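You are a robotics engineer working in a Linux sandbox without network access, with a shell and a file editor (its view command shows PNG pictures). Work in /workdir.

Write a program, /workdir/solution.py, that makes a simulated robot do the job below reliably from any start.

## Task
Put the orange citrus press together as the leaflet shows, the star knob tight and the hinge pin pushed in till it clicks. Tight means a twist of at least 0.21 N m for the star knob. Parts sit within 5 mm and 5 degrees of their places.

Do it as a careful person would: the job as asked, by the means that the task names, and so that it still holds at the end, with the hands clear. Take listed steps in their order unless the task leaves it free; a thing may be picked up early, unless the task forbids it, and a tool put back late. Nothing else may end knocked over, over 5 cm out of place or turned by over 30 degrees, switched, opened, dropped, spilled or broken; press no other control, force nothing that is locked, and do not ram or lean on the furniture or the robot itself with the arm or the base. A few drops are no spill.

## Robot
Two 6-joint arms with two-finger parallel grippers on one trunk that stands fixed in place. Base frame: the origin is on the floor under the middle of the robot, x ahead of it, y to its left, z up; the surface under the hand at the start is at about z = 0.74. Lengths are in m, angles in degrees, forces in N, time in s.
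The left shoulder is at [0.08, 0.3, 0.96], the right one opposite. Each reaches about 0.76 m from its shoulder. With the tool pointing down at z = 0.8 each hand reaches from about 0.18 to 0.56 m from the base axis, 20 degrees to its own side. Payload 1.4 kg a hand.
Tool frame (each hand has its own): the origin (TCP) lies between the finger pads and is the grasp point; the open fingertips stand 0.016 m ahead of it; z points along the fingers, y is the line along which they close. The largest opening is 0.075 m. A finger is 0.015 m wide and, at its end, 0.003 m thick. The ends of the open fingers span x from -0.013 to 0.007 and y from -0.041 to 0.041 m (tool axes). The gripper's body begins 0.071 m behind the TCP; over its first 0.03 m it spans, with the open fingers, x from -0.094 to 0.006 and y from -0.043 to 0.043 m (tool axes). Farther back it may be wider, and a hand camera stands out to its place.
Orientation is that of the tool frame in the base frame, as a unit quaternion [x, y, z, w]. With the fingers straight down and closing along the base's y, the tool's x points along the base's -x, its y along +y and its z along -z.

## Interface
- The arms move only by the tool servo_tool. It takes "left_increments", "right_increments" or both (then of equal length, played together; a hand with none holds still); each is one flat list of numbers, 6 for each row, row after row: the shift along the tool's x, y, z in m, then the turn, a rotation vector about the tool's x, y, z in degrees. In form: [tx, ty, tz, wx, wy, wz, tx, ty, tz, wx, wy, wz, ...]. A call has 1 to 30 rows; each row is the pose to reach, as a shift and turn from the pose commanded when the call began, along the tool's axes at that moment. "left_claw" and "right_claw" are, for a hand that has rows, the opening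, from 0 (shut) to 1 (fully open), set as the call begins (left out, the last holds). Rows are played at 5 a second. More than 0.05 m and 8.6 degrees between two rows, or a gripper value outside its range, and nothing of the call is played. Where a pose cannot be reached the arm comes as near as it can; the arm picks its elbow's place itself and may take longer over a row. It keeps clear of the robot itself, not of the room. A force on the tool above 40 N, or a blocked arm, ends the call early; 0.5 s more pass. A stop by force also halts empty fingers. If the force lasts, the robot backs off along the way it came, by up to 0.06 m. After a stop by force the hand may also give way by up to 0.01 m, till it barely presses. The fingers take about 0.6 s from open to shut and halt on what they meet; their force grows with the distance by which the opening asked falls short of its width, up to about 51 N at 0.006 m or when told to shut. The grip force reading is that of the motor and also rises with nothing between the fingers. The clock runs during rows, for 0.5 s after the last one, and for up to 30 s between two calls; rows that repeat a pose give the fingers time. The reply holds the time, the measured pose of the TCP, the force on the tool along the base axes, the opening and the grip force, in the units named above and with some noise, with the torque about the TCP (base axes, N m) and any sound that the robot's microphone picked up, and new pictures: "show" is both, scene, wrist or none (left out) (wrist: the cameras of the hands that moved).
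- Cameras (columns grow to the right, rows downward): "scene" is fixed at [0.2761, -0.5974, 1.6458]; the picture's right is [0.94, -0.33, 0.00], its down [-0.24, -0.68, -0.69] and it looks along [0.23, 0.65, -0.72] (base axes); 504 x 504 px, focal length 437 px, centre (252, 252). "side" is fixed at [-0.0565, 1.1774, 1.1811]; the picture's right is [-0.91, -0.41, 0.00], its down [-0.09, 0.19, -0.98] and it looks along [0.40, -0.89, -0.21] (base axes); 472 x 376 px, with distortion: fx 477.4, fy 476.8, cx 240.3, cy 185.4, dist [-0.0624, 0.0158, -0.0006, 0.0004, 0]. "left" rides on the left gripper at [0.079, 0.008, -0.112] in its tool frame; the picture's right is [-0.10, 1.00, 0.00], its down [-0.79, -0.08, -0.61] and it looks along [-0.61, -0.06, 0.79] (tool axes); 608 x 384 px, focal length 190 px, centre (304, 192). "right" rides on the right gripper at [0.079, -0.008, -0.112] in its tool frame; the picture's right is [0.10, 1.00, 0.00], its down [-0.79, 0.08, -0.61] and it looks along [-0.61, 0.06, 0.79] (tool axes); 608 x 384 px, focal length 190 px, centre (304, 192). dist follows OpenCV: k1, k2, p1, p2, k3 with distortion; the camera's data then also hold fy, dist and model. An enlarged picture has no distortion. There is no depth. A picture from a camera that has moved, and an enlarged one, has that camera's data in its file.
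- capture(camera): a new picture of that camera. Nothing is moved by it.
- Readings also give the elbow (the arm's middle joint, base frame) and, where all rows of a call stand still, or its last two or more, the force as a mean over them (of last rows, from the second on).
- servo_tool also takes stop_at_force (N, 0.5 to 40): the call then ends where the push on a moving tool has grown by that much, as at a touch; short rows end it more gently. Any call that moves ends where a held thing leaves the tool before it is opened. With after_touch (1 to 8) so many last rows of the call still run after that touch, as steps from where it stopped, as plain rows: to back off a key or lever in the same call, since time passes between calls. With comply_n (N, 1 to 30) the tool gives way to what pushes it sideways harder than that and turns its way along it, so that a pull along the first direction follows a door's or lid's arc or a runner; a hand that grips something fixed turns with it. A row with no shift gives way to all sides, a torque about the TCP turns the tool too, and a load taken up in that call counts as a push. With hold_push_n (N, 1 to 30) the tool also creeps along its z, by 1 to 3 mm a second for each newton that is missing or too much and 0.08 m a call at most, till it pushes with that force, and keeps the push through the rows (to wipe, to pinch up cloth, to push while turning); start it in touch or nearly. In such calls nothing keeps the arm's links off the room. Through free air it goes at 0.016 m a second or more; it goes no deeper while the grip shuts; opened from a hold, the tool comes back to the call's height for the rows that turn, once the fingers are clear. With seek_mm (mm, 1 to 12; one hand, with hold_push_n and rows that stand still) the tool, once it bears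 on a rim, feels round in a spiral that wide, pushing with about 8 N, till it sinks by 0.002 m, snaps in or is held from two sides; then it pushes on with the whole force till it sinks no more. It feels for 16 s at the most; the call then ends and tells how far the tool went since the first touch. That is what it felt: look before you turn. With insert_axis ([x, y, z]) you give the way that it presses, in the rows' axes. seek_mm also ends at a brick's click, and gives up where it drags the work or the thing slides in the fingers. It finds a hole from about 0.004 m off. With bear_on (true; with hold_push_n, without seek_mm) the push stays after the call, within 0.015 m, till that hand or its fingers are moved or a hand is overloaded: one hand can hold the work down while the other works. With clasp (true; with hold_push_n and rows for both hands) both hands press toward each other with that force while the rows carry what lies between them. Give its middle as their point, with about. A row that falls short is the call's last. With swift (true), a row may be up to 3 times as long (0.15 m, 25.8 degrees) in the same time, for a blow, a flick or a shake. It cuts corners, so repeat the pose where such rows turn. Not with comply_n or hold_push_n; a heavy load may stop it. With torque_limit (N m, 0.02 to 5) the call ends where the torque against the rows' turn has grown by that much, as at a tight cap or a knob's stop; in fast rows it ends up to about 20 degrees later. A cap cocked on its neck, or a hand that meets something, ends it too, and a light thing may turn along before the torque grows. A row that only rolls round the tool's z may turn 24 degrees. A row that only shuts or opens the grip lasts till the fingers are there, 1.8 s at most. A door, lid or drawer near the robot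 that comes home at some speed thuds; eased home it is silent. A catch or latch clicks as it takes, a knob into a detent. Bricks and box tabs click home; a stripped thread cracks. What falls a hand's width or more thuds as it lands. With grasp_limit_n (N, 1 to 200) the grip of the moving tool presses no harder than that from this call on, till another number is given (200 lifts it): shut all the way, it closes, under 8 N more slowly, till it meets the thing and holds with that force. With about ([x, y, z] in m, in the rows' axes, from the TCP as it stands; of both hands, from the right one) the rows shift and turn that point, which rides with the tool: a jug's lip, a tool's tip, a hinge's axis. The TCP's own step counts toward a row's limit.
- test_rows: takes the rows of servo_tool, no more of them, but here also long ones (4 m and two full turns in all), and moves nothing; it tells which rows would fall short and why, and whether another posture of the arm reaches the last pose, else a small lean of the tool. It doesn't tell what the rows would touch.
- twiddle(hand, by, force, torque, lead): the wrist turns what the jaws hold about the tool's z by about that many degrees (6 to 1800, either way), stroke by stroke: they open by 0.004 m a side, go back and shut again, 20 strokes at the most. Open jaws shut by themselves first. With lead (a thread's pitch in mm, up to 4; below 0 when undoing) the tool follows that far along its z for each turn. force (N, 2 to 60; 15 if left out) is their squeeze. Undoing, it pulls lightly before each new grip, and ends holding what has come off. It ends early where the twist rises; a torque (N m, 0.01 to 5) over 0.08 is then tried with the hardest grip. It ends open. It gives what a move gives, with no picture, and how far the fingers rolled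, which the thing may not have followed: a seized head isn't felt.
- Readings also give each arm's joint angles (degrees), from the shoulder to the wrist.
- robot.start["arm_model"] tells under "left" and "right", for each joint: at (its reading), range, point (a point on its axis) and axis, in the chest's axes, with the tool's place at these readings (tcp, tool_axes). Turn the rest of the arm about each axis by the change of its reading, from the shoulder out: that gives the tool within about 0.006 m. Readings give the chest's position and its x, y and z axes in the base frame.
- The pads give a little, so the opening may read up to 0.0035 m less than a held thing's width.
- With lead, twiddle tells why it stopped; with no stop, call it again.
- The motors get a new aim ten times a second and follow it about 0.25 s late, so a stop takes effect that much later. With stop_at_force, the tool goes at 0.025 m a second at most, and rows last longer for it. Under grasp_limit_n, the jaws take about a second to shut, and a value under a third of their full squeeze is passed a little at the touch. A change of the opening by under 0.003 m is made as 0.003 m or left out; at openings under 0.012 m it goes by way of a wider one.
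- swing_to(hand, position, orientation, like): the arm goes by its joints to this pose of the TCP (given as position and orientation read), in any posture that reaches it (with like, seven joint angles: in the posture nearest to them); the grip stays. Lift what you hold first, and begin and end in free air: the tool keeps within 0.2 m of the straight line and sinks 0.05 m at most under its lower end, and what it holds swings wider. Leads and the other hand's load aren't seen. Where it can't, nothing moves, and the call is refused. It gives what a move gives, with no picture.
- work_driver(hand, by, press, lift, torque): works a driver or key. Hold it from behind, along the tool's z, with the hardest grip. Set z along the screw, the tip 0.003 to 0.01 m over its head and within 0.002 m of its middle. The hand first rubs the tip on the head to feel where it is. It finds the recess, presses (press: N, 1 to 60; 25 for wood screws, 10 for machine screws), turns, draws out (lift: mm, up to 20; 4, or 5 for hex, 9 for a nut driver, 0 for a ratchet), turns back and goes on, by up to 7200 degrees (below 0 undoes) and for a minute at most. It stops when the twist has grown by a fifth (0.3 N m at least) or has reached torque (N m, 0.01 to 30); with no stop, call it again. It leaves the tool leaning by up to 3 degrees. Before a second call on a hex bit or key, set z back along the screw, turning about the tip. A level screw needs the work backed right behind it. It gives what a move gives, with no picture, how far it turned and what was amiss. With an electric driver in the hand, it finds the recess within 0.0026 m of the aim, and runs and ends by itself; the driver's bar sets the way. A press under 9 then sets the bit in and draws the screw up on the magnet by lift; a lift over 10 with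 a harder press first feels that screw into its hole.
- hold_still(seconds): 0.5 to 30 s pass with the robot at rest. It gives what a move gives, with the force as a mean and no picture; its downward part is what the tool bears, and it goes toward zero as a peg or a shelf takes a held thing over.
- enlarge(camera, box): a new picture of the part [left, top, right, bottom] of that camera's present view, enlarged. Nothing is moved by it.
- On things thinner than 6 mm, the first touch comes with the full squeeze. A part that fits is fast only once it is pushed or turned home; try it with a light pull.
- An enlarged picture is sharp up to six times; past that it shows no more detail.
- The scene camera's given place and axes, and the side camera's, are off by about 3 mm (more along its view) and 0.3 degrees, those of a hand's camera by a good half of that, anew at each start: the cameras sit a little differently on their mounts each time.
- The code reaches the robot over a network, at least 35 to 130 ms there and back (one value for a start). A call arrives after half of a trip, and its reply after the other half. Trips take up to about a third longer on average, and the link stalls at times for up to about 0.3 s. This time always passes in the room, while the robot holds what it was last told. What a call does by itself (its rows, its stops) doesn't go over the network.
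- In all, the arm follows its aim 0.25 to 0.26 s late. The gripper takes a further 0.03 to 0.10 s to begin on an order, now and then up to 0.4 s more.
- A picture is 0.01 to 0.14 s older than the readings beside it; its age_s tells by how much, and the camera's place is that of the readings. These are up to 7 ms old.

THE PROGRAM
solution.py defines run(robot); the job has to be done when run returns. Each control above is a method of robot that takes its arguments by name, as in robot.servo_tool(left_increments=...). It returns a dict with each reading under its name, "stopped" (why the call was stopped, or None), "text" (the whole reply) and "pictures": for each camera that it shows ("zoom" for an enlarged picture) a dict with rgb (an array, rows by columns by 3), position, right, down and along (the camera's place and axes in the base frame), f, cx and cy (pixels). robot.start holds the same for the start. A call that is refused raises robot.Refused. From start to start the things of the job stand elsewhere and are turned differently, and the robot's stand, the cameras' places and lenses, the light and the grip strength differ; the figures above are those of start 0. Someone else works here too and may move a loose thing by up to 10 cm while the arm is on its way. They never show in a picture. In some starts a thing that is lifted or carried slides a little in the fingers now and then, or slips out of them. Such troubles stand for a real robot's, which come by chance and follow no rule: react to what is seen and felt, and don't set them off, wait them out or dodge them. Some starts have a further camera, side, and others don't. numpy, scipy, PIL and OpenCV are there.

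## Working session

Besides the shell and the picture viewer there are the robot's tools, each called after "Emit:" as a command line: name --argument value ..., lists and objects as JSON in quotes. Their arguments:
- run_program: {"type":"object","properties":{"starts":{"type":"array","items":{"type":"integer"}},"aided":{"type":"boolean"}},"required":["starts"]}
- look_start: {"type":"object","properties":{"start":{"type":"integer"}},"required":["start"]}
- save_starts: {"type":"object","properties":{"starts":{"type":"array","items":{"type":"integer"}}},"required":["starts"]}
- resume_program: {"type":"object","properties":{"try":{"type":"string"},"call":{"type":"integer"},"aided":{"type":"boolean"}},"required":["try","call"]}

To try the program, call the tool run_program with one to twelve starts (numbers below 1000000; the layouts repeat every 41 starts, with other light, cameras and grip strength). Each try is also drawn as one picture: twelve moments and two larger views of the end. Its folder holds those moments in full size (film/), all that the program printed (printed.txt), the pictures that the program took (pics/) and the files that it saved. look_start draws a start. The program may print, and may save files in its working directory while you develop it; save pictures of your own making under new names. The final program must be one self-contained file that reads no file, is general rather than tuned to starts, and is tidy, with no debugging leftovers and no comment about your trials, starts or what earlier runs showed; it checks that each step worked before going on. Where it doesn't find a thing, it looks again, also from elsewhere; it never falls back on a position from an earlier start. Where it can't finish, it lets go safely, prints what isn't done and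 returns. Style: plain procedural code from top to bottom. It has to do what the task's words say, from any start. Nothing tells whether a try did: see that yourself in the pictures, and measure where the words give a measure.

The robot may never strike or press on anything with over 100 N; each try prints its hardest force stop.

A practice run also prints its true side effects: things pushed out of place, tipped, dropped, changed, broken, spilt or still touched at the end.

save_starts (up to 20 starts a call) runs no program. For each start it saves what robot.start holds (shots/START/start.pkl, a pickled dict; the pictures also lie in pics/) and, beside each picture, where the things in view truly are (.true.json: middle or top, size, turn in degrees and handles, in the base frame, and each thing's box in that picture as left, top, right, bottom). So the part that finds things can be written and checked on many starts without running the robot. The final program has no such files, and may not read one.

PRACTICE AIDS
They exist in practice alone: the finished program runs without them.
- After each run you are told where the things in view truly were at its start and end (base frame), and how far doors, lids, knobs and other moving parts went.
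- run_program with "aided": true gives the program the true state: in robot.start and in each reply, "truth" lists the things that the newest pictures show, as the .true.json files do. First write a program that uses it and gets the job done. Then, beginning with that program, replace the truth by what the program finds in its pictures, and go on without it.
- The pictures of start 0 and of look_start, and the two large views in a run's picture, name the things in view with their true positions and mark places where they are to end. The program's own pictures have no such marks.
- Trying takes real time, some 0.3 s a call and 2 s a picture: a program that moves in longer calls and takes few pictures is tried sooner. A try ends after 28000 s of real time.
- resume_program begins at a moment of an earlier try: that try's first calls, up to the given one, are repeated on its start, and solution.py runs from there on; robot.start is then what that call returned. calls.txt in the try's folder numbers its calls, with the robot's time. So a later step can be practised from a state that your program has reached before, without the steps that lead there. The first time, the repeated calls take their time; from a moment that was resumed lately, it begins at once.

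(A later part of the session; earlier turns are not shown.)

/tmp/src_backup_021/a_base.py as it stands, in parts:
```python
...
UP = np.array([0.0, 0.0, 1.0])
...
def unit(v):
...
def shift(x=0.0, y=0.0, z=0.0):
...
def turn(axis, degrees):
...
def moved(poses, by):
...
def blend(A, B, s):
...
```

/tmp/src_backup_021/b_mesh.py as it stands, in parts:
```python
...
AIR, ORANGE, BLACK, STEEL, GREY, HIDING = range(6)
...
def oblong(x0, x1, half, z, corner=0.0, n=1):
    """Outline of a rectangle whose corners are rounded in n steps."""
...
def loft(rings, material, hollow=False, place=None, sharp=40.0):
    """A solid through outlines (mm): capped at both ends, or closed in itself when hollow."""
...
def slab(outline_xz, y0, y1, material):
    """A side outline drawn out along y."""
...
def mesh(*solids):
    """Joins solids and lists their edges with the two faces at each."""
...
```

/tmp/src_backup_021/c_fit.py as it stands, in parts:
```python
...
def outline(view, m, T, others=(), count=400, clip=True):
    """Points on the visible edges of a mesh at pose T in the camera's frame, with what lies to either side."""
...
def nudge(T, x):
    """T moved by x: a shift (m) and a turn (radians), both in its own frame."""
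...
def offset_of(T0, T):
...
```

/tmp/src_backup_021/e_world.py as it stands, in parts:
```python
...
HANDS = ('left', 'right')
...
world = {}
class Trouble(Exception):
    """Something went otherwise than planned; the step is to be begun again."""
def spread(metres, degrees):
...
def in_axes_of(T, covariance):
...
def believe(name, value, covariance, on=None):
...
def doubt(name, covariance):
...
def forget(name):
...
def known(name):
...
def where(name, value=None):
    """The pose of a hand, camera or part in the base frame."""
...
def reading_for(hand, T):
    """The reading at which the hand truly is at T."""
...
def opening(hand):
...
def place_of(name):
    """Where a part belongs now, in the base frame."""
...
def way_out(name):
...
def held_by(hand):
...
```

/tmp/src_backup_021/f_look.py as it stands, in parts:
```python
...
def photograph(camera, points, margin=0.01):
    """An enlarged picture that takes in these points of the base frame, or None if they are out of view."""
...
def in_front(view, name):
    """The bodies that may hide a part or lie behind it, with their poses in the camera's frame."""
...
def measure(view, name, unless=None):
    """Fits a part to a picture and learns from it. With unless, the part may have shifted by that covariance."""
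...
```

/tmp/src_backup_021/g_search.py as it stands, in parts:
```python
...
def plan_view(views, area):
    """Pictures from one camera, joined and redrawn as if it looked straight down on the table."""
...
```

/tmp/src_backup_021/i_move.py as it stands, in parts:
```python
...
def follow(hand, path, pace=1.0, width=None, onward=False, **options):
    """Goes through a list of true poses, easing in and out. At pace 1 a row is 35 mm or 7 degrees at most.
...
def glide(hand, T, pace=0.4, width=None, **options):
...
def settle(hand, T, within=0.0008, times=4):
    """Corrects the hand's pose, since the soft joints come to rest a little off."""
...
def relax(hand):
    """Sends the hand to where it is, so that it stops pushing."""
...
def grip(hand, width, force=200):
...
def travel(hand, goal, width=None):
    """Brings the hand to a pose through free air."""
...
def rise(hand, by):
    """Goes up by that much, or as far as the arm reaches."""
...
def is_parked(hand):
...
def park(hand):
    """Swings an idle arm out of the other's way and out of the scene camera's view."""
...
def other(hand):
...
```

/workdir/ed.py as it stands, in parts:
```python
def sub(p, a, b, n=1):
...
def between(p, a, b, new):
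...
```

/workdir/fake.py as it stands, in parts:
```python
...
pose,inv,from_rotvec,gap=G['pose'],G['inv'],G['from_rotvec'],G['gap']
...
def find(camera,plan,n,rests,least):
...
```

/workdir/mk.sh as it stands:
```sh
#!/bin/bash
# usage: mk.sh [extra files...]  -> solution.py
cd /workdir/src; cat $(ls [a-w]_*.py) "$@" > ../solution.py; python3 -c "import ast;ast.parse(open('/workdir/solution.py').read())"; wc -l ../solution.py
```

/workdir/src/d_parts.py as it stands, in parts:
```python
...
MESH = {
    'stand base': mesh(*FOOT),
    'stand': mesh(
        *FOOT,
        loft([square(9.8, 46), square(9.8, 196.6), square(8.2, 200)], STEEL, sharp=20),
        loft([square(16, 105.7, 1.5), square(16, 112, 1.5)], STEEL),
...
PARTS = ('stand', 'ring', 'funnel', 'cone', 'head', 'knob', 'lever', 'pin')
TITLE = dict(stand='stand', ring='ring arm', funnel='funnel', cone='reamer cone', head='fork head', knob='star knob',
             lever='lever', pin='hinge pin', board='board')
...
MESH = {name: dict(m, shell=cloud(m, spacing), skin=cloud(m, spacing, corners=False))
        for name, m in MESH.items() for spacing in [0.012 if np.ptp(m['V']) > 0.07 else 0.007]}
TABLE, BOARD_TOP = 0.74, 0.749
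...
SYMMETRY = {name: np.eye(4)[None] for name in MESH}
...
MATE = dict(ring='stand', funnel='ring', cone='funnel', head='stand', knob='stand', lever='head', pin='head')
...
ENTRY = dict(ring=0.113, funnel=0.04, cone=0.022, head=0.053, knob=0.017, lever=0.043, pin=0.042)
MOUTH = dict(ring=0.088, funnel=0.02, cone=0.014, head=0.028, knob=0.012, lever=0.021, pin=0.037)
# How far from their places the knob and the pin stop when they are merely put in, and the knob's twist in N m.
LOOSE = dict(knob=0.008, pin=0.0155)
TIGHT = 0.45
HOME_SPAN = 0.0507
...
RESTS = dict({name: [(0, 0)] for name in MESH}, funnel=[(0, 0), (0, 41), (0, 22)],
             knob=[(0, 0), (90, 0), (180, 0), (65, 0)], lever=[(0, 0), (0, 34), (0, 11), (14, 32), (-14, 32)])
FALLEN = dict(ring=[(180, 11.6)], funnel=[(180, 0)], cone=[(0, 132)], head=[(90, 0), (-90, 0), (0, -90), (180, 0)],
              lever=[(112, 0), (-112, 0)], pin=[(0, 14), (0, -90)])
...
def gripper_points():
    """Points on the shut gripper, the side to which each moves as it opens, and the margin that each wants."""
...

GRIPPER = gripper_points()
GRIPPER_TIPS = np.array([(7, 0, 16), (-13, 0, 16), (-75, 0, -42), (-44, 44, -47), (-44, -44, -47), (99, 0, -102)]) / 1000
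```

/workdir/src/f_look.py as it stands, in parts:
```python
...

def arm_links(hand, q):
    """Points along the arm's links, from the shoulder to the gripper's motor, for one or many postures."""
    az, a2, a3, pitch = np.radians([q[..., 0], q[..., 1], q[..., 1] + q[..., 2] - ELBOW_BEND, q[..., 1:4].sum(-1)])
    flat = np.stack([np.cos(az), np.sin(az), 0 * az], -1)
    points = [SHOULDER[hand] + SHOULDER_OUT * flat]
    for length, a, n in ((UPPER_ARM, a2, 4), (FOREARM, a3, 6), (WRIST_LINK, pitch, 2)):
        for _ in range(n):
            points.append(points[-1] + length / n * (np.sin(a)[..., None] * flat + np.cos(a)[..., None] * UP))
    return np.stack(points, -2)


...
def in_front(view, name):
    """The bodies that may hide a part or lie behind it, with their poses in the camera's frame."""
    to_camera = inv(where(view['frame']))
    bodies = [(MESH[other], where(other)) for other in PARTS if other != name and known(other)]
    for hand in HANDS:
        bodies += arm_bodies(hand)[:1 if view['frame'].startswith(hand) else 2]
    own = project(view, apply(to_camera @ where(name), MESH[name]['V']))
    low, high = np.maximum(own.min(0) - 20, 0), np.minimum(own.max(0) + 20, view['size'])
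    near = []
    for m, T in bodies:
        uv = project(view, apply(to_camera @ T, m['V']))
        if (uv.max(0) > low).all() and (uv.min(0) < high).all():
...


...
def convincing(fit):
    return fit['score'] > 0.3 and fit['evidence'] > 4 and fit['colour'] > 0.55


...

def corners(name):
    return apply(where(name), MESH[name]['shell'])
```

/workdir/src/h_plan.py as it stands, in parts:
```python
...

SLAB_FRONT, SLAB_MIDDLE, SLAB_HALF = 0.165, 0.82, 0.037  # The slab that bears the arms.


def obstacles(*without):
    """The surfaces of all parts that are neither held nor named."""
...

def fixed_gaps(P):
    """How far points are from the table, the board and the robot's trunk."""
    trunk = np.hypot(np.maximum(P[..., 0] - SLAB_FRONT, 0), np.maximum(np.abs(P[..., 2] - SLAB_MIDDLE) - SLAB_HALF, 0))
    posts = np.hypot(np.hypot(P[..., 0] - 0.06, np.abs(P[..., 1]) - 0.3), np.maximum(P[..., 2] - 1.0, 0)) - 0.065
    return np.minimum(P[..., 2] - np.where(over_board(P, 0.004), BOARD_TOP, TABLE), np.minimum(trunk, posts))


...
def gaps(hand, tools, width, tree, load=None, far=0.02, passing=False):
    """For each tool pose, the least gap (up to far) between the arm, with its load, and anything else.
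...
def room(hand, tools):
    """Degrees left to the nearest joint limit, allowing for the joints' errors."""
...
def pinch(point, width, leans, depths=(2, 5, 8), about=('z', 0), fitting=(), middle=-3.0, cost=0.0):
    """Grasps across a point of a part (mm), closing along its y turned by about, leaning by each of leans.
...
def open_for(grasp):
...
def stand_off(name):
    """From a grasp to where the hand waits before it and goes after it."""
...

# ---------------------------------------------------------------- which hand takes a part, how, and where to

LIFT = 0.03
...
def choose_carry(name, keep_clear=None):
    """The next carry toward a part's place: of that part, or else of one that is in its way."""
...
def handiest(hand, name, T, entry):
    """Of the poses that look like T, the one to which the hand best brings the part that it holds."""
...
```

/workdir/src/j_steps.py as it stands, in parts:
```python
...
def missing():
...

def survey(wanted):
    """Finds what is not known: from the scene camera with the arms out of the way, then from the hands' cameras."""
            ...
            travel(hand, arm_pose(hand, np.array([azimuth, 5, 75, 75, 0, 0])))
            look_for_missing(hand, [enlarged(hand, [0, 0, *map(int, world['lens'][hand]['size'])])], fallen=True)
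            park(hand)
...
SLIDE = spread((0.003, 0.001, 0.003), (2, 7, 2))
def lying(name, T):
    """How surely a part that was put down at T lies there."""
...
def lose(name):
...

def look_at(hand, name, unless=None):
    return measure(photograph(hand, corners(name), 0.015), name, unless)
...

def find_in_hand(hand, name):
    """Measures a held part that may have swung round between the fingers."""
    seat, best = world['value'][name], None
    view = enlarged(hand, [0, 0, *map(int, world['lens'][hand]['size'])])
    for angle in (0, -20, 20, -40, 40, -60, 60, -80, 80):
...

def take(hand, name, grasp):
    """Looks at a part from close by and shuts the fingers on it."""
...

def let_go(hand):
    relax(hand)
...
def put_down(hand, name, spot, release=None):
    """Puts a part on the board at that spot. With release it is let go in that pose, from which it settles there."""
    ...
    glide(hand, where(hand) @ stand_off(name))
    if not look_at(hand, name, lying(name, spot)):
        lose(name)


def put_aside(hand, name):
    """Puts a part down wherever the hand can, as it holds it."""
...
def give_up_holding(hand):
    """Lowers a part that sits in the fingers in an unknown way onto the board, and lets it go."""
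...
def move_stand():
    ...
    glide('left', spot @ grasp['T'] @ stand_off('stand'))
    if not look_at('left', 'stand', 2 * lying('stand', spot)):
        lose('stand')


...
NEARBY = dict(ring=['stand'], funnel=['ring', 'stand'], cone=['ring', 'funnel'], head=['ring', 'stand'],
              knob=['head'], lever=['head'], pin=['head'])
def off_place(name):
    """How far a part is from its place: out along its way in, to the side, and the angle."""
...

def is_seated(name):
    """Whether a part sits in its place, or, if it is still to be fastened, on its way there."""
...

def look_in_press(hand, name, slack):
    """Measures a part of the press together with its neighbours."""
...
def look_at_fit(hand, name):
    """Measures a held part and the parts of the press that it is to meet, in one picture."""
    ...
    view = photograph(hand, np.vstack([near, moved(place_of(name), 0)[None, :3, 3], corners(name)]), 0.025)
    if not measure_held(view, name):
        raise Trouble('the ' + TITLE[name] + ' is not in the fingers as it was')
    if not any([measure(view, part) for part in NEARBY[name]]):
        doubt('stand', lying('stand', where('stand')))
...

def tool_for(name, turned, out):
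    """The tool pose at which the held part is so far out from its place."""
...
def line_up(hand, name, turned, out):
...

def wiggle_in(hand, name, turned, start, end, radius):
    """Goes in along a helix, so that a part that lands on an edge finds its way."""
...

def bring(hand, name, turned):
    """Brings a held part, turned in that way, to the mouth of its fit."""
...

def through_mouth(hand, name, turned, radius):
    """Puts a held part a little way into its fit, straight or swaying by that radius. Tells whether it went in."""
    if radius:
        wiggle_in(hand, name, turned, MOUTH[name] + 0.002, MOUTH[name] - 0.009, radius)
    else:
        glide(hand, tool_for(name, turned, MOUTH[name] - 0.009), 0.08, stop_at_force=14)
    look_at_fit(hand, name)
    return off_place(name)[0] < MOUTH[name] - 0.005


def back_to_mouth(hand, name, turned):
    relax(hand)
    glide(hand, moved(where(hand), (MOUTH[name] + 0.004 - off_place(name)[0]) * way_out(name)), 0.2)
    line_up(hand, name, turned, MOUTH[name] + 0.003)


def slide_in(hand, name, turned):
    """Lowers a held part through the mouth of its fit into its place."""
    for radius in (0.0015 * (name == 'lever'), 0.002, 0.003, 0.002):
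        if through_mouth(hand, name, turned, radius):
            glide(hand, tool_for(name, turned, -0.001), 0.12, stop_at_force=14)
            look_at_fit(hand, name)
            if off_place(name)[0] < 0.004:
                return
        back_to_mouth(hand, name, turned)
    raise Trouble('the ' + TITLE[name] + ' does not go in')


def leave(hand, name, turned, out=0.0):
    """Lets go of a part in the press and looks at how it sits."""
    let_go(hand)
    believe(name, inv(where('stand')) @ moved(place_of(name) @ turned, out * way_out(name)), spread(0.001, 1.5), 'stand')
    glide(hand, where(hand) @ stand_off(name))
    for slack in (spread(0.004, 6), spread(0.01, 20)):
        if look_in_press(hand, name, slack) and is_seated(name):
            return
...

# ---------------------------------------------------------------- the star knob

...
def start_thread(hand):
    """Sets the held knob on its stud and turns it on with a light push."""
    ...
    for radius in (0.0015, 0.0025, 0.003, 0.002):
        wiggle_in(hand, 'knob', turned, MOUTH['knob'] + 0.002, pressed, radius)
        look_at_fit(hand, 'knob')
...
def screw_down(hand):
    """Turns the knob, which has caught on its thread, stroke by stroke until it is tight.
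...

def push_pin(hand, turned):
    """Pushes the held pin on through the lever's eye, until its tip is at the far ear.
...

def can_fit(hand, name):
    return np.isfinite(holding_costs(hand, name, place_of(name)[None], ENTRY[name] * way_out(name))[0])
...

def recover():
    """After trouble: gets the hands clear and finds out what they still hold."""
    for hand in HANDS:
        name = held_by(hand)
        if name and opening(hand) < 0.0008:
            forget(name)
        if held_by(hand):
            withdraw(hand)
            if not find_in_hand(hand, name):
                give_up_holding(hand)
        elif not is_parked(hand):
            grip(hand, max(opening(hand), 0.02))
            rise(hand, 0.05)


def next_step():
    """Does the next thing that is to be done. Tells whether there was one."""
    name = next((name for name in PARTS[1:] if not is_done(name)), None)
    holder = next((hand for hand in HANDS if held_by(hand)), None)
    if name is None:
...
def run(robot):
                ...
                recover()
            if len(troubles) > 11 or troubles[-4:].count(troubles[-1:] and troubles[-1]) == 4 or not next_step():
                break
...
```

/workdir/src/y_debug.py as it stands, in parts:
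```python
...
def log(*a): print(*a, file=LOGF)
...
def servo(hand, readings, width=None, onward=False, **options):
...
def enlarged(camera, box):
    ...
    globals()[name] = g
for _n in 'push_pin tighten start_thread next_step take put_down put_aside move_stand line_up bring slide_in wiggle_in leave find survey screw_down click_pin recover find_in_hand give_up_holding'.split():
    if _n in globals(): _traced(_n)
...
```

```bash
cd /workdir && ./lg.sh 021_start22 136 200 q | grep -v "ring sc\|stand sc" | cut -c1-100; echo ...;  ./lg.sh 021_start22 556 570 q
```

```text
#136 s r n6 20 off [-0. -2. -2.] 0.6 F[-4 1 2] w24.8
#138 s r n3 on w=0 200 off [-0.1 -0.1 -0.7] 0.2 F[-2 0 1] w3.1
#139 s r n1 on off [-0.1 -0.4 -0.1] 0.0 F[-1 1 2] w3.1
#140 s r n5 off [-2.4 0.4 -4.5] 0.8 F[0 1 -3] w3.1
m135 #141 funnel sc0.50 ev33 err [4.1 5.2 0.5]
bring(right funnel .) #141
#142 s r n24 off [-0.1 -1.5 2.7] 0.8 F[-4 -5 -2] w3.1
line_up(right funnel . 0.04) #142
m137 #143 funnel sc0.51 ev35 off 49.0 1.5 0.7
m141 #146 funnel sc0.56 ev40 off 40.5 0.4 0.1
#151 s r n5 12 off [-0.4 -0.8 0.8] 0.5 F[-4 -6 -1] w3.1
line_up(right funnel . 0.023) #151
m145 #152 funnel sc0.59 ev43 off 25.8 0.6 0.5
m149 #157 funnel sc0.60 ev44 off 26.9 2.0 0.2
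m153 #162 funnel sc0.57 ev41 off 22.8 0.3 0.2
slide_in(right funnel .) #162
#163 s r n7 14 off [-0.1 -0.8 2.4] 0.4 F[0 0 0] w3.1
m157 #164 funnel sc0.54 ev34 off 14.4 0.5 0.4
m160 #164 r stand NO sc0.36 ev5 su1 co0.32 len121
#165 s r n6 14 off [-0.4 2.3 5.1] 1.1 F[-2 -3 7] w3.1
m161 #166 r funnel NO sc0.20 ev1 su2 co0.84 len251
m162 #166 funnel~ sc0.64 ev26 off 8.7 5.0 4.3
m163 #166 r ring NO sc0.29 ev-1 su12 co0.82 len321
m164 #166 r stand NO sc0.59 ev-5 su10 co0.49 len47
m166 #166 r stand NO sc0.76 ev3 su2 co0.50 len37
#167 s r n2 on off [-0.6 0. 0.2] 0.4 F[0 0 5] w3.1
#168 s r n5 off [-0.3 -0.7 -5.5] 0.1 F[0 1 -3] w3.1
line_up(right funnel . 0.023) #168
m167 #169 r funnel NO sc0.29 ev5 su8 co0.82 len382
m168 #169 funnel~ sc0.51 ev31 off 17.3 3.8 2.4
m170 #169 r stand NO sc0.40 ev-5 su16 co0.56 len180
#170 s r n4 off [0.1 -0.3 3.8] 0.7 F[-4 -5 0] w3.1
m171 #172 funnel sc0.54 ev38 off 23.8 0.7 0.1
m174 #172 r stand NO sc0.26 ev2 su4 co0.78 len206
m175 #175 funnel sc0.53 ev38 off 24.1 1.4 0.4
m179 #179 funnel sc0.55 ev38 off 23.3 0.8 0.1
wiggle_in(right funnel . 0.022 0.011 0.002) #183
#184 s r n30 16 off [-0.6 -0.9 -0.2] 0.4 F[-3 -3 0] w3.1
m183 #185 funnel sc0.50 ev28 off 11.7 0.5 0.3
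m186 #185 r stand NO sc0.56 ev10 su0 co0.48 len96
#186 s r n6 14 off [1.9 3.5 7.4] 1.5 F[0 0 7] w3.1
m188 #187 funnel~ sc0.61 ev29 off 9.3 5.1 2.0
#188 s r n3 on off [0.7 1.2 2.1] 0.4 F[-4 -6 0] w3.1
#189 s r n4 off [-0.2 -0.4 -5. ] 0.2 F[0 0 -2] w3.1
line_up(right funnel . 0.023) #189
m191 #190 funnel sc0.49 ev31 off 19.4 6.7 1.8
m193 #190 r ring NO sc-0.08 ev-24 su1 co0.73 len395
m195 #195 funnel sc0.53 ev36 off 23.1 1.5 0.6
m199 #200 funnel sc0.55 ev38 off 24.9 1.4 0.2
...
#556 s r n6 20 off [-1.5 -2.6 -1.3] 0.5 F[-4 -4 1] w40.0
#558 s r n3 on w=0 200 off [0.2 1.1 -0. ] 0.2 F[-3 -2 2] w20.8
#559 s r n1 on off [-0.3 0.8 -0.1] 0.2 F[-4 -3 3] w20.8
#560 s r n5 off [-3. -4.4 -8.4] 1.6 F[0 0 -5] w20.8
m478 #561 lever sc0.66 ev21 err [4.5 -3.9 -0.1]
put_down(right lever . .) #561
#562 s r n11 off [87.7 2.8 -1.3] 7.0 F[-1 1 0] w0.0 STOP 7 (right hand): the held thing left the tool; the commanded pose is now t
TROUBLE the right arm was stopped on its way
recover() #562
#563 s r n3 on w=20 200 off [0. 0.1 0.2] 0.0 F[0 0 -1] w20.1
#564 s r n6 off [0.3 0.1 -1.7] 0.1 F[3 3 -2] w20.1
next_step() #564
survey(lever) #564
#565 s r n18 off [0. -2. 1.3] 0.4 F[1 -1 0] w20.1
#566 s r n17 on off [-2.4 0.2 0.5] 0.5 F[-1 -2 1] w20.1
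find(scene . lever . 0.3) #568
m480 #569 lever sc0.71 ev81 err [0.8 -3.2 6.3]
cpu 3.0s
next_step() #569
take(right lever lean15 w11) #569
#570 s r n17 w=31 off [1.2 -2.6 1.3] 1.1 F[-3 2 -1] w31.0
```

```bash
cd /workdir && python3 rep.py 021_start22 157 158 162 163 188 189; grep "m15[4-9]\|m16[0-6]\|m18[4-9]" runs/021_start22/log.txt | grep learn | cut -c1-100; grep -n "funnel" runs/021_start22/log.txt | grep -v "  m\|learn" | head -20;  ./lg.sh 021_start22 300 327 q | grep -v "stand sc" | cut -c1-100
```

```text
021_start22 157 funnel sc0.52 ev33 su0 co0.81 len353 [ 0.1  0.  -0. ] [-0.1 -0.1 -0.1]
021_start22 158 funnel sc0.52 ev33 su0 co0.81 len355 [ 0.3  0.1 -0. ] [-0.1 -0.1 -0.3]
021_start22 162 funnel sc0.62 ev26 su3 co0.80 len244 [-1.7  1.4  2.9] [3.3 0.1 0.4]
021_start22 163 ring sc0.29 ev-2 su13 co0.84 len321 [-1.4 -0.2 -1. ] [-0.4 -0.5  0.2]
021_start22 188 funnel sc0.60 ev28 su1 co0.81 len256 [-0.9  0.7  1.2] [ 1.4  0.2 -0.3]
021_start22 189 ring sc0.50 ev23 su6 co0.84 len328 [-0.3  0.8 -1.4] [-0.   0.1  0.1]
    learn m155 err [4.2 4.4 0.2] off 0.8 0.2 1.0
    learn m156 err [3.8 4.8 0.1] 
    learn m157 err [ 3.4  2.8 -0.7] off 14.4 0.5 0.4
    learn m159 err [4.1 4.3 0.2] off 0.9 0.3 1.0
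    learn m162 err [ 1.5  3.1 -1.6] off 8.7 5.0 4.3
    learn m165 err [ 1.7  3.1 -0. ] off 0.9 0.3 1.0
    learn m185 err [2.1 4.2 0.2] off 1.0 0.4 1.1
    learn m188 err [ 1.3  4.2 -2. ] off 9.3 5.1 2.0
    learn m189 err [2.1 3.4 0.2] off 1.0 0.4 1.2
37:find(scene . funnel . 0.3) #16
314:take(right funnel lean50 w5) #129
333:bring(right funnel .) #141
335:line_up(right funnel . 0.04) #142
357:line_up(right funnel . 0.023) #151
387:slide_in(right funnel .) #162
406:line_up(right funnel . 0.023) #168
444:wiggle_in(right funnel . 0.022 0.011 0.002) #183
462:line_up(right funnel . 0.023) #189
494:wiggle_in(right funnel . 0.022 0.011 0.003) #203
512:line_up(right funnel . 0.023) #209
554:wiggle_in(right funnel . 0.022 0.011 0.002) #226
571:line_up(right funnel . 0.023) #232
615:TROUBLE the funnel does not go in
619:find_in_hand(right funnel) #254
631:bring(right funnel .) #255
633:line_up(right funnel . 0.04) #256
655:line_up(right funnel . 0.023) #265
682:slide_in(right funnel .) #276
699:line_up(right funnel . 0.023) #282
m316 #304 funnel sc0.55 ev41 off 23.6 0.4 0.3
m318 #304 ring sc0.52 ev34 off 1.4 1.2 1.2
m319 #304 r stand NO sc0.67 ev17 su1 co0.33 len139
wiggle_in(right funnel . 0.022 0.011 0.003) #307
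#308 s r n30 16 off [0.3 1.5 2. ] 0.2 F[-2 -4 0] w2.8
m320 #309 funnel sc0.45 ev28 off 13.7 2.5 0.4
m322 #309 ring sc0.58 ev36 off 1.4 1.2 1.2
m323 #309 r stand NO sc0.61 ev12 su2 co0.37 len123
#310 s r n6 14 off [0.6 0.1 3.5] 0.7 F[-5 -8 3] w3.1
m324 #311 r funnel NO sc0.08 ev-8 su4 co0.80 len259
m325 #311 funnel~ sc0.56 ev21 off 8.2 2.2 4.8
m326 #311 ring sc0.50 ev22 off 1.4 1.2 1.2
m327 #311 r stand NO sc0.54 ev8 su2 co0.30 len101
#312 s r n2 on off [0.2 -1.1 0.6] 0.1 F[0 0 2] w3.1
#313 s r n5 off [-0.7 0.4 -4.9] 0.2 F[0 1 -3] w2.8
line_up(right funnel . 0.023) #313
m328 #314 r funnel NO sc0.11 ev-8 su4 co0.89 len379
m329 #314 funnel~ sc0.44 ev23 off 15.6 2.1 1.2
m330 #314 ring sc0.46 ev18 off 1.4 1.2 1.2
m331 #314 r stand NO sc0.64 ev15 su2 co0.35 len140
m332 #318 funnel sc0.52 ev36 off 24.0 0.3 0.3
m334 #318 ring sc0.53 ev36 off 1.4 1.2 1.2
m335 #318 r stand NO sc0.66 ev19 su1 co0.35 len156
wiggle_in(right funnel . 0.022 0.011 0.002) #319
#320 s r n30 16 off [-0.1 -1.7 -2.3] 0.3 F[1 2 -1] w2.8
m336 #321 funnel sc0.51 ev25 off 9.1 1.8 0.5
m338 #321 ring sc0.50 ev27 off 1.4 1.2 1.2
m339 #321 r stand NO sc0.52 ev9 su3 co0.27 len124
#322 s r n5 14 off [-0.4 -0.6 1.6] 0.3 F[1 1 1] w2.8
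m340 #323 funnel sc0.51 ev27 off 1.4 0.5 0.1
m342 #323 ring sc0.61 ev25 off 1.4 1.2 1.2
m343 #323 r stand NO sc0.55 ev6 su5 co0.00 len105
leave(right funnel .) #323
#324 s r n1 on off [-0.5 -0.2 -0.3] 0.2 F[-2 -4 -2] w2.8
#325 s r n3 on w=15 200 off [-0.4 -1.7 -2.1] 0.2 F[3 4 0] w14.9
#326 s r n6 off [1.7 4.5 1.1] 1.4 F[4 6 0] w14.9
m344 #327 ring sc0.59 ev21 off 1.4 1.2 1.2
m345 #327 r stand NO sc0.61 ev12 su2 co0.27 len121
m346 #327 funnel sc0.51 ev42 off 0.5 1.0 0.5
next_step() #327
take(left cone lean40 w49) #327
```

View /tmp/m.png

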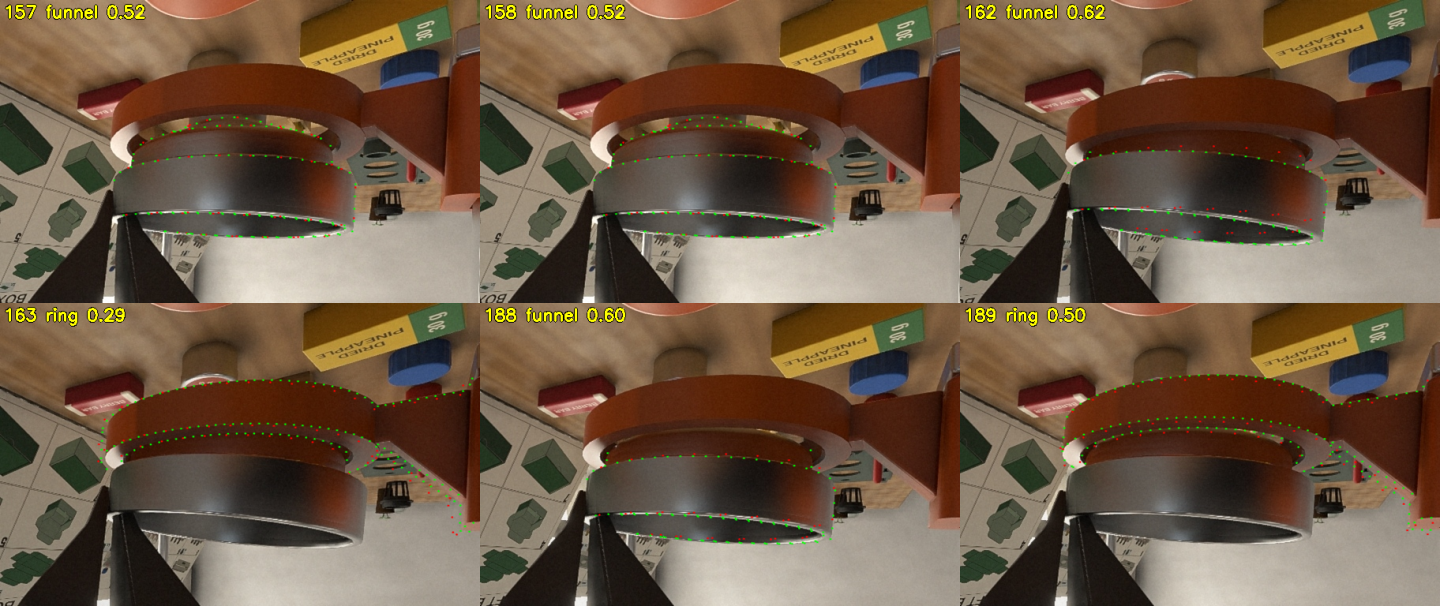

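```bash
cd /workdir && cp -r src /tmp/src_backup_022 && cat ed.py && cat > /tmp/e1.py <<'EOF'
import sys; sys.path.insert(0,'/workdir')
from ed import *
D,F,G,H,I,J=['/workdir/src/%s.py'%n for n in 'd_parts f_look g_search h_plan i_move j_steps'.split()]
sub(D,"MOUTH = dict(ring=0.088, funnel=0.02,","MOUTH = dict(ring=0.088, funnel=0.012,")
sub(D,"LOOSE = dict(knob=0.008, pin=0.0155)","LOOSE = dict(knob=0.008, pin=0.022)")
sub(D,"""GRIPPER = gripper_points()""","""SLAB_FRONT, SLAB_MIDDLE, SLAB_HALF = 0.165, 0.82, 0.037  # The slab that bears the arms.
SLAB = mesh(loft([oblong(0, 1000 * SLAB_FRONT, 420, 1000 * (SLAB_MIDDLE + side * SLAB_HALF)) for side in (-1, 1)], HIDING))
GRIPPER = gripper_points()""")
sub(H,"""SLAB_FRONT, SLAB_MIDDLE, SLAB_HALF = 0.165, 0.82, 0.037  # The slab that bears the arms.


""","")
sub(F,"""    bodies = [(MESH[other], where(other)) for other in PARTS if other != name and known(other)]
""","""    bodies = [(MESH[other], where(other)) for other in PARTS if other != name and known(other)] + [(SLAB, np.eye(4))]
""")
sub(F,"fit['colour'] > 0.55","fit['colour'] > max(0.3, 0.55 - 0.008 * fit['evidence'])")
sub(F,"""def corners(name):""","""def in_sight(view, name):
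    \"\"\"Whether a picture should show so much of a part that it means something if the part is not found there.\"\"\"
    samples = view and outline(view, MESH[name], inv(where(view['frame'])) @ where(name), in_front(view, name), 100)
    return bool(samples) and samples['length'] @ samples['weight'] > 0.065


def corners(name):""")
sub(H,"""def fixed_gaps(P):
    \"\"\"How far points are from the table, the board and the robot's trunk.\"\"\"
    trunk = np.hypot(np.maximum(P[..., 0] - SLAB_FRONT, 0), np.maximum(np.abs(P[..., 2] - SLAB_MIDDLE) - SLAB_HALF, 0))
""","""def slab_gaps(P):
    return np.hypot(np.maximum(P[..., 0] - SLAB_FRONT, 0), np.maximum(np.abs(P[..., 2] - SLAB_MIDDLE) - SLAB_HALF, 0))


def fixed_gaps(P):
    \"\"\"How far points are from the table, the board and the robot's trunk.\"\"\"
""")
sub(H,"np.minimum(trunk, posts))","np.minimum(slab_gaps(P), posts))")
sub(H,"""# ---------------------------------------------------------------- which hand""","""def lookout(hand, name, tool):
    \"\"\"The pose nearest to this one from which the hand's camera sees a part past the robot's slab.\"\"\"
    tools = moved([tool] * 9, np.linspace(0, 0.064, 9)[:, None] * (1, 0, 0))
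    eyes = (tools @ world['value'][hand + ' camera'])[:, None, None, :3, 3]
    rays = eyes + np.linspace(0, 1, 30)[:, None] * (corners(name)[::3, None] - eyes)
    seen = (slab_gaps(rays).min(-1) > 0.003).mean(-1)
    free = (gaps(hand, tools, 0.06, obstacles()) > 0.003) & (room(hand, tools) > 1)
    return tools[(np.minimum(seen, 0.9) * (free | (np.arange(9) == 0))).argmax()]


# ---------------------------------------------------------------- which hand""")

between(J,"def look_at(hand, name, unless=None):","def find_in_hand",'''def look_at(hand, name, slack):
    """Measures a part from where the hand is, or from farther out if the slab is in the way."""
    if gap(where(hand), lookout(hand, name, where(hand)))[0] > 0.01:
        glide(hand, lookout(hand, name, where(hand)))
    if not measure(photograph(hand, corners(name), 0.015), name, slack):
        lose(name)


def measure_held(view, name):
    """Measures how a part sits in the fingers. Tells whether it is there, or at least hidden from view."""
    slide = in_axes_of(world['value'][name], SLIDE)
    doubt(name, slide / 50)
    return measure(view, name, slide) or measure(view, name, 6 * slide) or not in_sight(view, name)


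def check_held(hand, view, name):
    if opening(hand) < 0.0005 or not measure_held(view, name):
        raise Trouble('the ' + TITLE[name] + ' is not in the fingers as it was')


''')
between(J,"def take(hand, name, grasp):","def let_go(hand):",'''def approach(hand, name, grasp):
    """Brings the open hand to where it waits before a grasp, looking at the part from close by on the way."""
    def waiting():
        tool = where(name) @ grasp['T']
        tools = np.array([tool, tool @ stand_off(name)])
        if gaps(hand, tools, open_for(grasp), obstacles(name)).min() < -0.0035 or room(hand, tools).min() < -1.5:
            raise Trouble('the ' + TITLE[name] + ' lies otherwise than it seemed')
        return tools[1]

    park(other(hand))
    travel(hand, lookout(hand, name, waiting()), open_for(grasp))
    for _ in range(3):
        look_at(hand, name, lying(name, where(name)))
        if np.less(gap(where(hand), lookout(hand, name, waiting())), (0.004, 3)).all():
            break
        glide(hand, lookout(hand, name, waiting()))
    if gap(where(hand), waiting())[0] > 0.006:
        glide(hand, waiting())


def take(hand, name, grasp):
    """Shuts the fingers on a part."""
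    world['tried'].append((name, hand, grasp['T']))
    approach(hand, name, grasp)
    tool = where(name) @ grasp['T']
    near = tool @ blend(np.eye(4), stand_off(name), 0.1)
    if not glide(hand, near, 0.35, stop_at_force=16) or gap(where(hand), near)[0] > 0.009:
        glide(hand, tool @ stand_off(name))
        lose(name)
    settle(hand, tool, 0.001, 3)
    # The jaws centre the part and square it up; along the fingers it stays as it was met.
    off = offset_of(grasp['T'], inv(where(name)) @ where(hand)) * (1, 0, 1, 0, 1, 0)
    if not max(grasp['width'] / 2 - 0.001, 0.0005) < grip(hand, 0) < grasp['width'] + 0.005:
        grip(hand, open_for(grasp))
        glide(hand, tool @ stand_off(name))
        lose(name)
    seat = inv(nudge(grasp['T'], off))
    believe(name, seat, in_axes_of(seat, spread((0.0012, 0.0008, 0.0012), (1, 2, 1.5))), hand)


''')
sub(J,"""    if not look_at(hand, name, lying(name, spot)):
        lose(name)
""","""    look_at(hand, name, lying(name, spot))
""")
sub(J,"""    if not look_at('left', 'stand', 2 * lying('stand', spot)):
        lose('stand')
""","""    look_at('left', 'stand', 2 * lying('stand', spot))
""")
between(J,"def is_seated(name):","def look_in_press",'''def in_fit(name):
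    """Whether a part has gone through the mouth of its fit."""
    if not (known(name) and known(MATE[name]) and known('stand')):
        return False
    out, aside, angle = off_place(name)
    return -0.01 < out < MOUTH[name] - 0.004 and aside < 0.006 and angle < 12


def is_seated(name):
    """Whether a part sits in its place, or, if it is still to be fastened, on its way there."""
    if world['on'].get(name) != 'stand' or not known('stand'):
        return not known('stand') and world['on'].get(name) == 'stand'
    out, aside, angle = off_place(name)
    if name == 'knob':
        return out < LOOSE[name] + 0.007 and aside < 0.004 and angle < 8
    return in_fit(name) if name == 'pin' else np.hypot(out, aside) < 0.0042 and angle < 4.5


''')
between(J,"    if not measure_held(view, name):\n        raise Trouble('the ' + TITLE[name] + ' is not in the fingers as it was')\n    if not any(","def tool_for",'''    check_held(hand, view, name)
    if not any([measure(view, part) for part in NEARBY[name]]) and any(in_sight(view, part) for part in NEARBY[name]):
        doubt('stand', lying('stand', where('stand')))
        if not any([measure(view, part) for part in NEARBY[name]]) and not in_fit(name):
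            lose('stand')


''')
between(J,"def wiggle_in(","def bring(",'''def wiggle_in(hand, name, turned, start, end, radius, calls=2):
    """Goes in slowly, swaying to all sides, so that a part that lands on an edge finds its way before it bears hard."""
    across = np.array([np.cross(way_out(name), where('stand')[:3, 0]), where('stand')[:3, 0]])
    across[1] *= 0.3 if name == 'lever' else 0.9
    rows = []
    for k in range(1, 30 * calls + 1):
        s = k / (30 * calls)
        sway = radius * min(1, k / 7, 6 * (1 - s)) * np.array([np.sin(2 * np.pi * k / 7), np.cos(2 * np.pi * k / 9)]) @ across
        rows.append(reading_for(hand, moved(tool_for(name, turned, start + s * (end - start)), sway)))
    for k, some in enumerate(np.split(np.array(rows), calls)):
        if servo(hand, some, onward=k > 0, stop_at_force=16)['stopped']:
            break


''')
between(J,"def through_mouth(","def leave(",'''def through_mouth(hand, name, turned, radius):
    """Puts a held part a little way into its fit, straight or swaying by that radius. Tells whether it went in."""
    if radius:
        wiggle_in(hand, name, turned, MOUTH[name] + 0.002, MOUTH[name] - 0.0075, radius)
    else:
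        glide(hand, tool_for(name, turned, MOUTH[name] - 0.009), 0.08, stop_at_force=14)
    look_at_fit(hand, name)
    return in_fit(name)


def lower(hand, name, turned):
    """Pushes a held part on through its fit, the pin only up to the lever's eye. Tells whether it got there."""
    end = LOOSE.get(name, 0)
    for _ in range(3 if name == 'ring' else 1):
        glide(hand, tool_for(name, turned, end - (0.005 if end else 0.001)), 0.12, stop_at_force=14)
        look_at_fit(hand, name)
        if off_place(name)[0] < end + 0.004:
            return True
    return False


def slide_in(hand, name, turned):
    """Brings a held part through the mouth of its fit into its place.

    The ring arm is never drawn back up the column, since it would jam there and lift the stand."""
    for radius in (0.0018 * (name in ('funnel', 'lever')), 0.0025, 0.003, 0.002):
        if through_mouth(hand, name, turned, radius) and (lower(hand, name, turned) or name == 'ring'):
            return
        relax(hand)
        glide(hand, moved(where(hand), (MOUTH[name] + 0.004 - off_place(name)[0]) * way_out(name)), 0.2)
        line_up(hand, name, turned, MOUTH[name] + 0.003)
    raise Trouble('the ' + TITLE[name] + ' does not go in')


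''')
between(J,"def leave(","# ---------------------------------------------------------------- the star knob",'''def leave(hand, name):
    """Lets go of a part in the press and looks at how it sits."""
    let_go(hand)
    turned = min(SYMMETRY[name], key=lambda turned: gap(place_of(name) @ turned, where(name))[1])
    out = off_place(name)[0] * (name in LOOSE or off_place(name)[0] > 0.005)
    believe(name, inv(where('stand')) @ moved(place_of(name) @ turned, out * way_out(name)), spread(0.001, 1.5), 'stand')
    glide(hand, where(hand) @ stand_off(name))
    for slack in (spread(0.004, 6), spread(0.01, 20)):
        if look_in_press(hand, name, slack) and is_seated(name):
            return
    if not look_in_press(hand, name, spread(0.004, 6)):
        lose(name)


def put_in(hand, name):
    """Puts a held part into the press: the pin as far as it goes easily, the knob till it is tight."""
    if name == 'knob':
        start_thread(hand)
        return screw_down(hand)
    turned = inv(place_of(name)) @ handiest(hand, name, place_of(name), ENTRY[name] * way_out(name))
    bring(hand, name, turned)
    slide_in(hand, name, turned)
    leave(hand, name)


''')
sub(J,"wiggle_in(hand, 'knob', turned, MOUTH['knob'] + 0.002, pressed, radius)","wiggle_in(hand, 'knob', turned, MOUTH['knob'] + 0.002, pressed, radius, 1)")
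between(J,"def push_pin(hand, turned):","def can_fit(",'''def across_fork(grasp, middle, above, tilt=0.0):
    """The hand with its fingers to either side of the fork, so far out from the fork's far side to their middle.

    Their ends are so far above the pin's axis; a tilt lifts the far one."""
    near_end = shift(0.03, 0.0146 - middle - 0.0375, 0.0213)
    level = shift(0, 0.0146 - middle) @ grasp['T'] @ shift(0, 0, -above)
    return where('head') @ near_end @ turn('x', tilt) @ inv(near_end) @ level


def pin_span():
    """From the end of the pin's head to the far side of the fork."""
    return HOME_SPAN + off_place('pin')[0]


def look_at_pin(hand):
    if not look_in_press(hand, 'pin', spread((0.005, 0.001, 0.002), 4)):
        lose('pin')


def reach_round_pin(hand, grasp, above):
    """Brings the open fingers down round the pin and the fork.

    While the pin stands far out they barely span it, so the near one goes first and nudges it, and the far one follows."""
    wide = pin_span() > 0.068
    for height in (0.017, 0.014, 0.003 if wide else above):
        look_at_pin(hand)
        settle(hand, across_fork(grasp, pin_span() - 0.033 if wide else pin_span() / 2, height, 8 * wide), 0.0007, 3)
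    if wide:
        nudging = min(pin_span(), HOME_SPAN + LOOSE['pin']) - 0.0415
        follow(hand, [across_fork(grasp, nudging, 0.003, tilt) for tilt in (8, 4, 0)], 0.15)


def squeeze(hand, grasp, above, widths):
    """Shuts the fingers in steps, keeping the far one where it is, and opens them. Gives how far apart they stayed."""
    for width in widths:
        span = max(min(width, pin_span()), HOME_SPAN, opening(hand) - 0.01)
        servo(hand, [reading_for(hand, across_fork(grasp, span / 2, above))] * 3, width, onward=True)
        if width and opening(hand) > width + 0.004:
            grip(hand, 0)
            break
    span = opening(hand)
    grip(hand, 0.075)
    believe('pin', inv(where('stand')) @ moved(where('pin'), (np.clip(span + 0.001, HOME_SPAN, pin_span()) - pin_span()) * way_out('pin')),
            spread(0.0015, 2), 'stand')
    return span


def click_pin():
    """Squeezes the pin home between the fingers, so that the push does not tip the stand.

    At the last the far finger has to stay just clear of the hole, where the pin's tip comes out."""
    above, tree = 0.0055, obstacles('pin')
    ways = []
    for hand in HANDS:
        for grasp in [g for turned in (0, 180) for g in pinch((30, 0, 21.3), 55, (0, 10, 20, 30), (16,), ('z', turned))]:
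            tools = np.array([across_fork(grasp, *at) for at in ((0.032, above), (0.04, 0.003, 8), (0.04, 0.04))])
            if gaps(hand, tools, 0.075, tree).min() > 0:
                ways.append((min(room(hand, tools).min(), 8) - 4 * grasp['cost'], hand, grasp))
    if not ways or max(way[0] for way in ways) < -3:
        raise Trouble('no hand can reach the hinge pin')
    _, hand, grasp = max(ways, key=lambda way: way[0])
    park(other(hand))
    travel(hand, across_fork(grasp, pin_span() / 2, 0.03), 0.075)
    world['heard'] = 0
    for _ in range(5):
        reach_round_pin(hand, grasp, above)
        if pin_span() > 0.068:
            span = squeeze(hand, grasp, 0.003, (0.068, 0.061))
        else:
            span = squeeze(hand, grasp, above, (0.064, 0.055, 0))
            above += 0.0015 * (0.054 < span < 0.06) - 0.0015 * (span < 0.045)
        log('   squeeze', above, span, world['heard'])
        if world['heard']:
            world['fast'].add('pin')
            break
        glide(hand, where(hand) @ shift(0, 0, -0.012), 0.2)
    glide(hand, across_fork(grasp, pin_span() / 2, 0.05))
    look_in_press(hand, 'pin', spread((0.005, 0.001, 0.001), 2))
    if 'pin' not in world['fast']:
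        raise Trouble('the hinge pin does not click')


# ---------------------------------------------------------------- carrying

def withdraw(hand):
    """Lifts what the hand holds clear: out of its fit if it is in it, else a little way up. Lets go if it sticks."""
    name, start = held_by(hand), where(hand)
    relax(hand)
    out, aside, _ = off_place(name) if known(MATE[name]) and known('stand') else (1, 1, 0)
    if aside < 0.015 and -0.01 < out < ENTRY[name]:
        glide(hand, moved(where(hand), (ENTRY[name] + 0.006 - out) * way_out(name)), 0.2)
    else:
        rise(hand, LIFT)
    if gap(world['aim'][hand], world['reading'][hand])[0] > 0.01 and world['reply'][hand + '_wrist_force'][2] < -12:
        glide(hand, start, 0.2)
        let_go(hand)
        glide(hand, where(hand) @ stand_off(name))
        lose(name)


def carry(name, keep_clear=None):
    """Takes a part and fits it, or brings it to a spot from which it can be fitted, or clears the way for that."""
    way = choose_carry(name, keep_clear)
    hand, name = way['hand'], way['name']
    take(hand, name, way['grasp'])
    if name == 'ring' and in_fit(name):
        lower(hand, name, np.eye(4))
        return leave(hand, name)
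    withdraw(hand)
    check_held(hand, photograph(hand, corners(name), 0.02), name)
    if way['spot'] is not None:
        put_down(hand, name, way['spot'], way['release'] if name == 'knob' else None)
    elif can_fit(hand, name):
        put_in(hand, name)
    else:
        put_aside(hand, name)


''')
between(J,"def recover():","def next_step():",'''def recover():
    """After trouble: gets the hands clear, and finds out what they still hold and what lies under them."""
    for hand in HANDS:
        name = held_by(hand)
        if name and (opening(hand) < 0.0005 or name == 'stand'):
            forget(name)
        elif name and in_fit(name):
            leave(hand, name)
        if held_by(hand):
            withdraw(hand)
            if not find_in_hand(hand, name):
                give_up_holding(hand)
        elif not is_parked(hand):
            grip(hand, max(opening(hand), 0.02) + 0.02 * (name == 'stand'))
            rise(hand, 0.05)
            look_below(hand)


''')
sub(J,"""def survey(wanted):""","""def look_below(hand):
    \"\"\"Looks for the smaller missing parts round the point at which a hand's camera is aimed.\"\"\"
    eye = where(hand + ' camera')
    sight = unit(where(hand)[:3, 3] - 0.06 * UP - eye[:3, 3])
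    names = [name for name in missing() if name not in ('board', 'stand')]
    if names and sight[2] < -0.4:
        middle = (eye[:3, 3] + sight * (BOARD_TOP - eye[2, 3]) / sight[2])[:2]
        plan = plan_view([whole_view(hand)], np.array([middle - 0.12, middle + 0.12]))
        for name in names:
            find(hand, plan, name, RESTS[name] + FALLEN.get(name, []), 0.45)


def survey(wanted):""")
sub(J,"[enlarged(hand, [0, 0, *map(int, world['lens'][hand]['size'])])]","[whole_view(hand)]")
sub(J,"view = enlarged(hand, [0, 0, *map(int, world['lens'][hand]['size'])])","view = whole_view(hand)")
sub(F,"""def arm_links(hand, q):""","""def whole_view(camera):
    return enlarged(camera, [0, 0, *map(int, world['lens'][camera]['size'])])


def arm_links(hand, q):""")
sub(J,"len(troubles) > 11","len(troubles) > 15")
sub('/workdir/src/y_debug.py',"'push_pin tighten","'look_below reach_round_pin tighten")
EOF
python3 /tmp/e1.py && ./mk.sh y_debug.py && python3 fake.py 8 | tail -5; grep -v "^  " /tmp/fk/log.txt | tail -40 | tr '\n' ' '
```

```text
def sub(p, a, b, n=1):
    s=open(p).read(); assert s.count(a)>=1,(p,a); open(p,'w').write(s.replace(a,b) if n==0 else s.replace(a,b,n))
def between(p, a, b, new):
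    s=open(p).read(); i=s.index(a); j=s.index(b,i) if b else len(s); open(p,'w').write(s[:i]+new+s[j:])
2417 ../solution.py
   EXTRA heard snap
  #289 s l n20  off [-0. -0.  0.] 0.0 F[0 0 0] w75.0 
END calls 289 sim 394s fast ['knob', 'pin'] real 36s cpu 37s fitted ['ring', 'funnel', 'cone', 'head', 'knob', 'lever', 'pin']
next_step() #98 take(left head lean0 w33) #98 bring(left head .) #106 line_up(left head . 0.053) #107 line_up(left head . 0.031) #111 slide_in(left head .) #113 leave(left head) #117 next_step() #121 take(left knob lean0 w30) #121 start_thread(left) #129 bring(left knob .) #129 line_up(left knob . 0.015) #132 wiggle_in(left knob . 0.014 0.005 0.0015 .) #134 screw_down(left) #139 tighten(left 241.6 478.4) #186 next_step() #193 take(right lever lean45 w11) #193 put_down(right lever . .) #203 next_step() #211 take(left lever lean20 w11) #211 bring(left lever .) #222 line_up(left lever . 0.043) #223 line_up(left lever . 0.024) #227 slide_in(left lever .) #229 wiggle_in(left lever . 0.023 0.0135 0.0018) #229 leave(left lever) #234 next_step() #238 take(left pin lean0 w22) #238 put_down(left pin . .) #246 next_step() #254 take(left pin lean0 w22) #254 bring(left pin .) #263 line_up(left pin . 0.04) #265 slide_in(left pin .) #267 leave(left pin) #271 next_step() #275 click_pin() #275 reach_round_pin(left lean0 w55 0.0055) #276 next_step() #288 END calls 289 sim 394s fast ['knob', 'pin'] real 36s cpu 37s fitted ['ring', 'funnel', 'cone', 'head', 'knob', 'lever', 'pin'] 
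```

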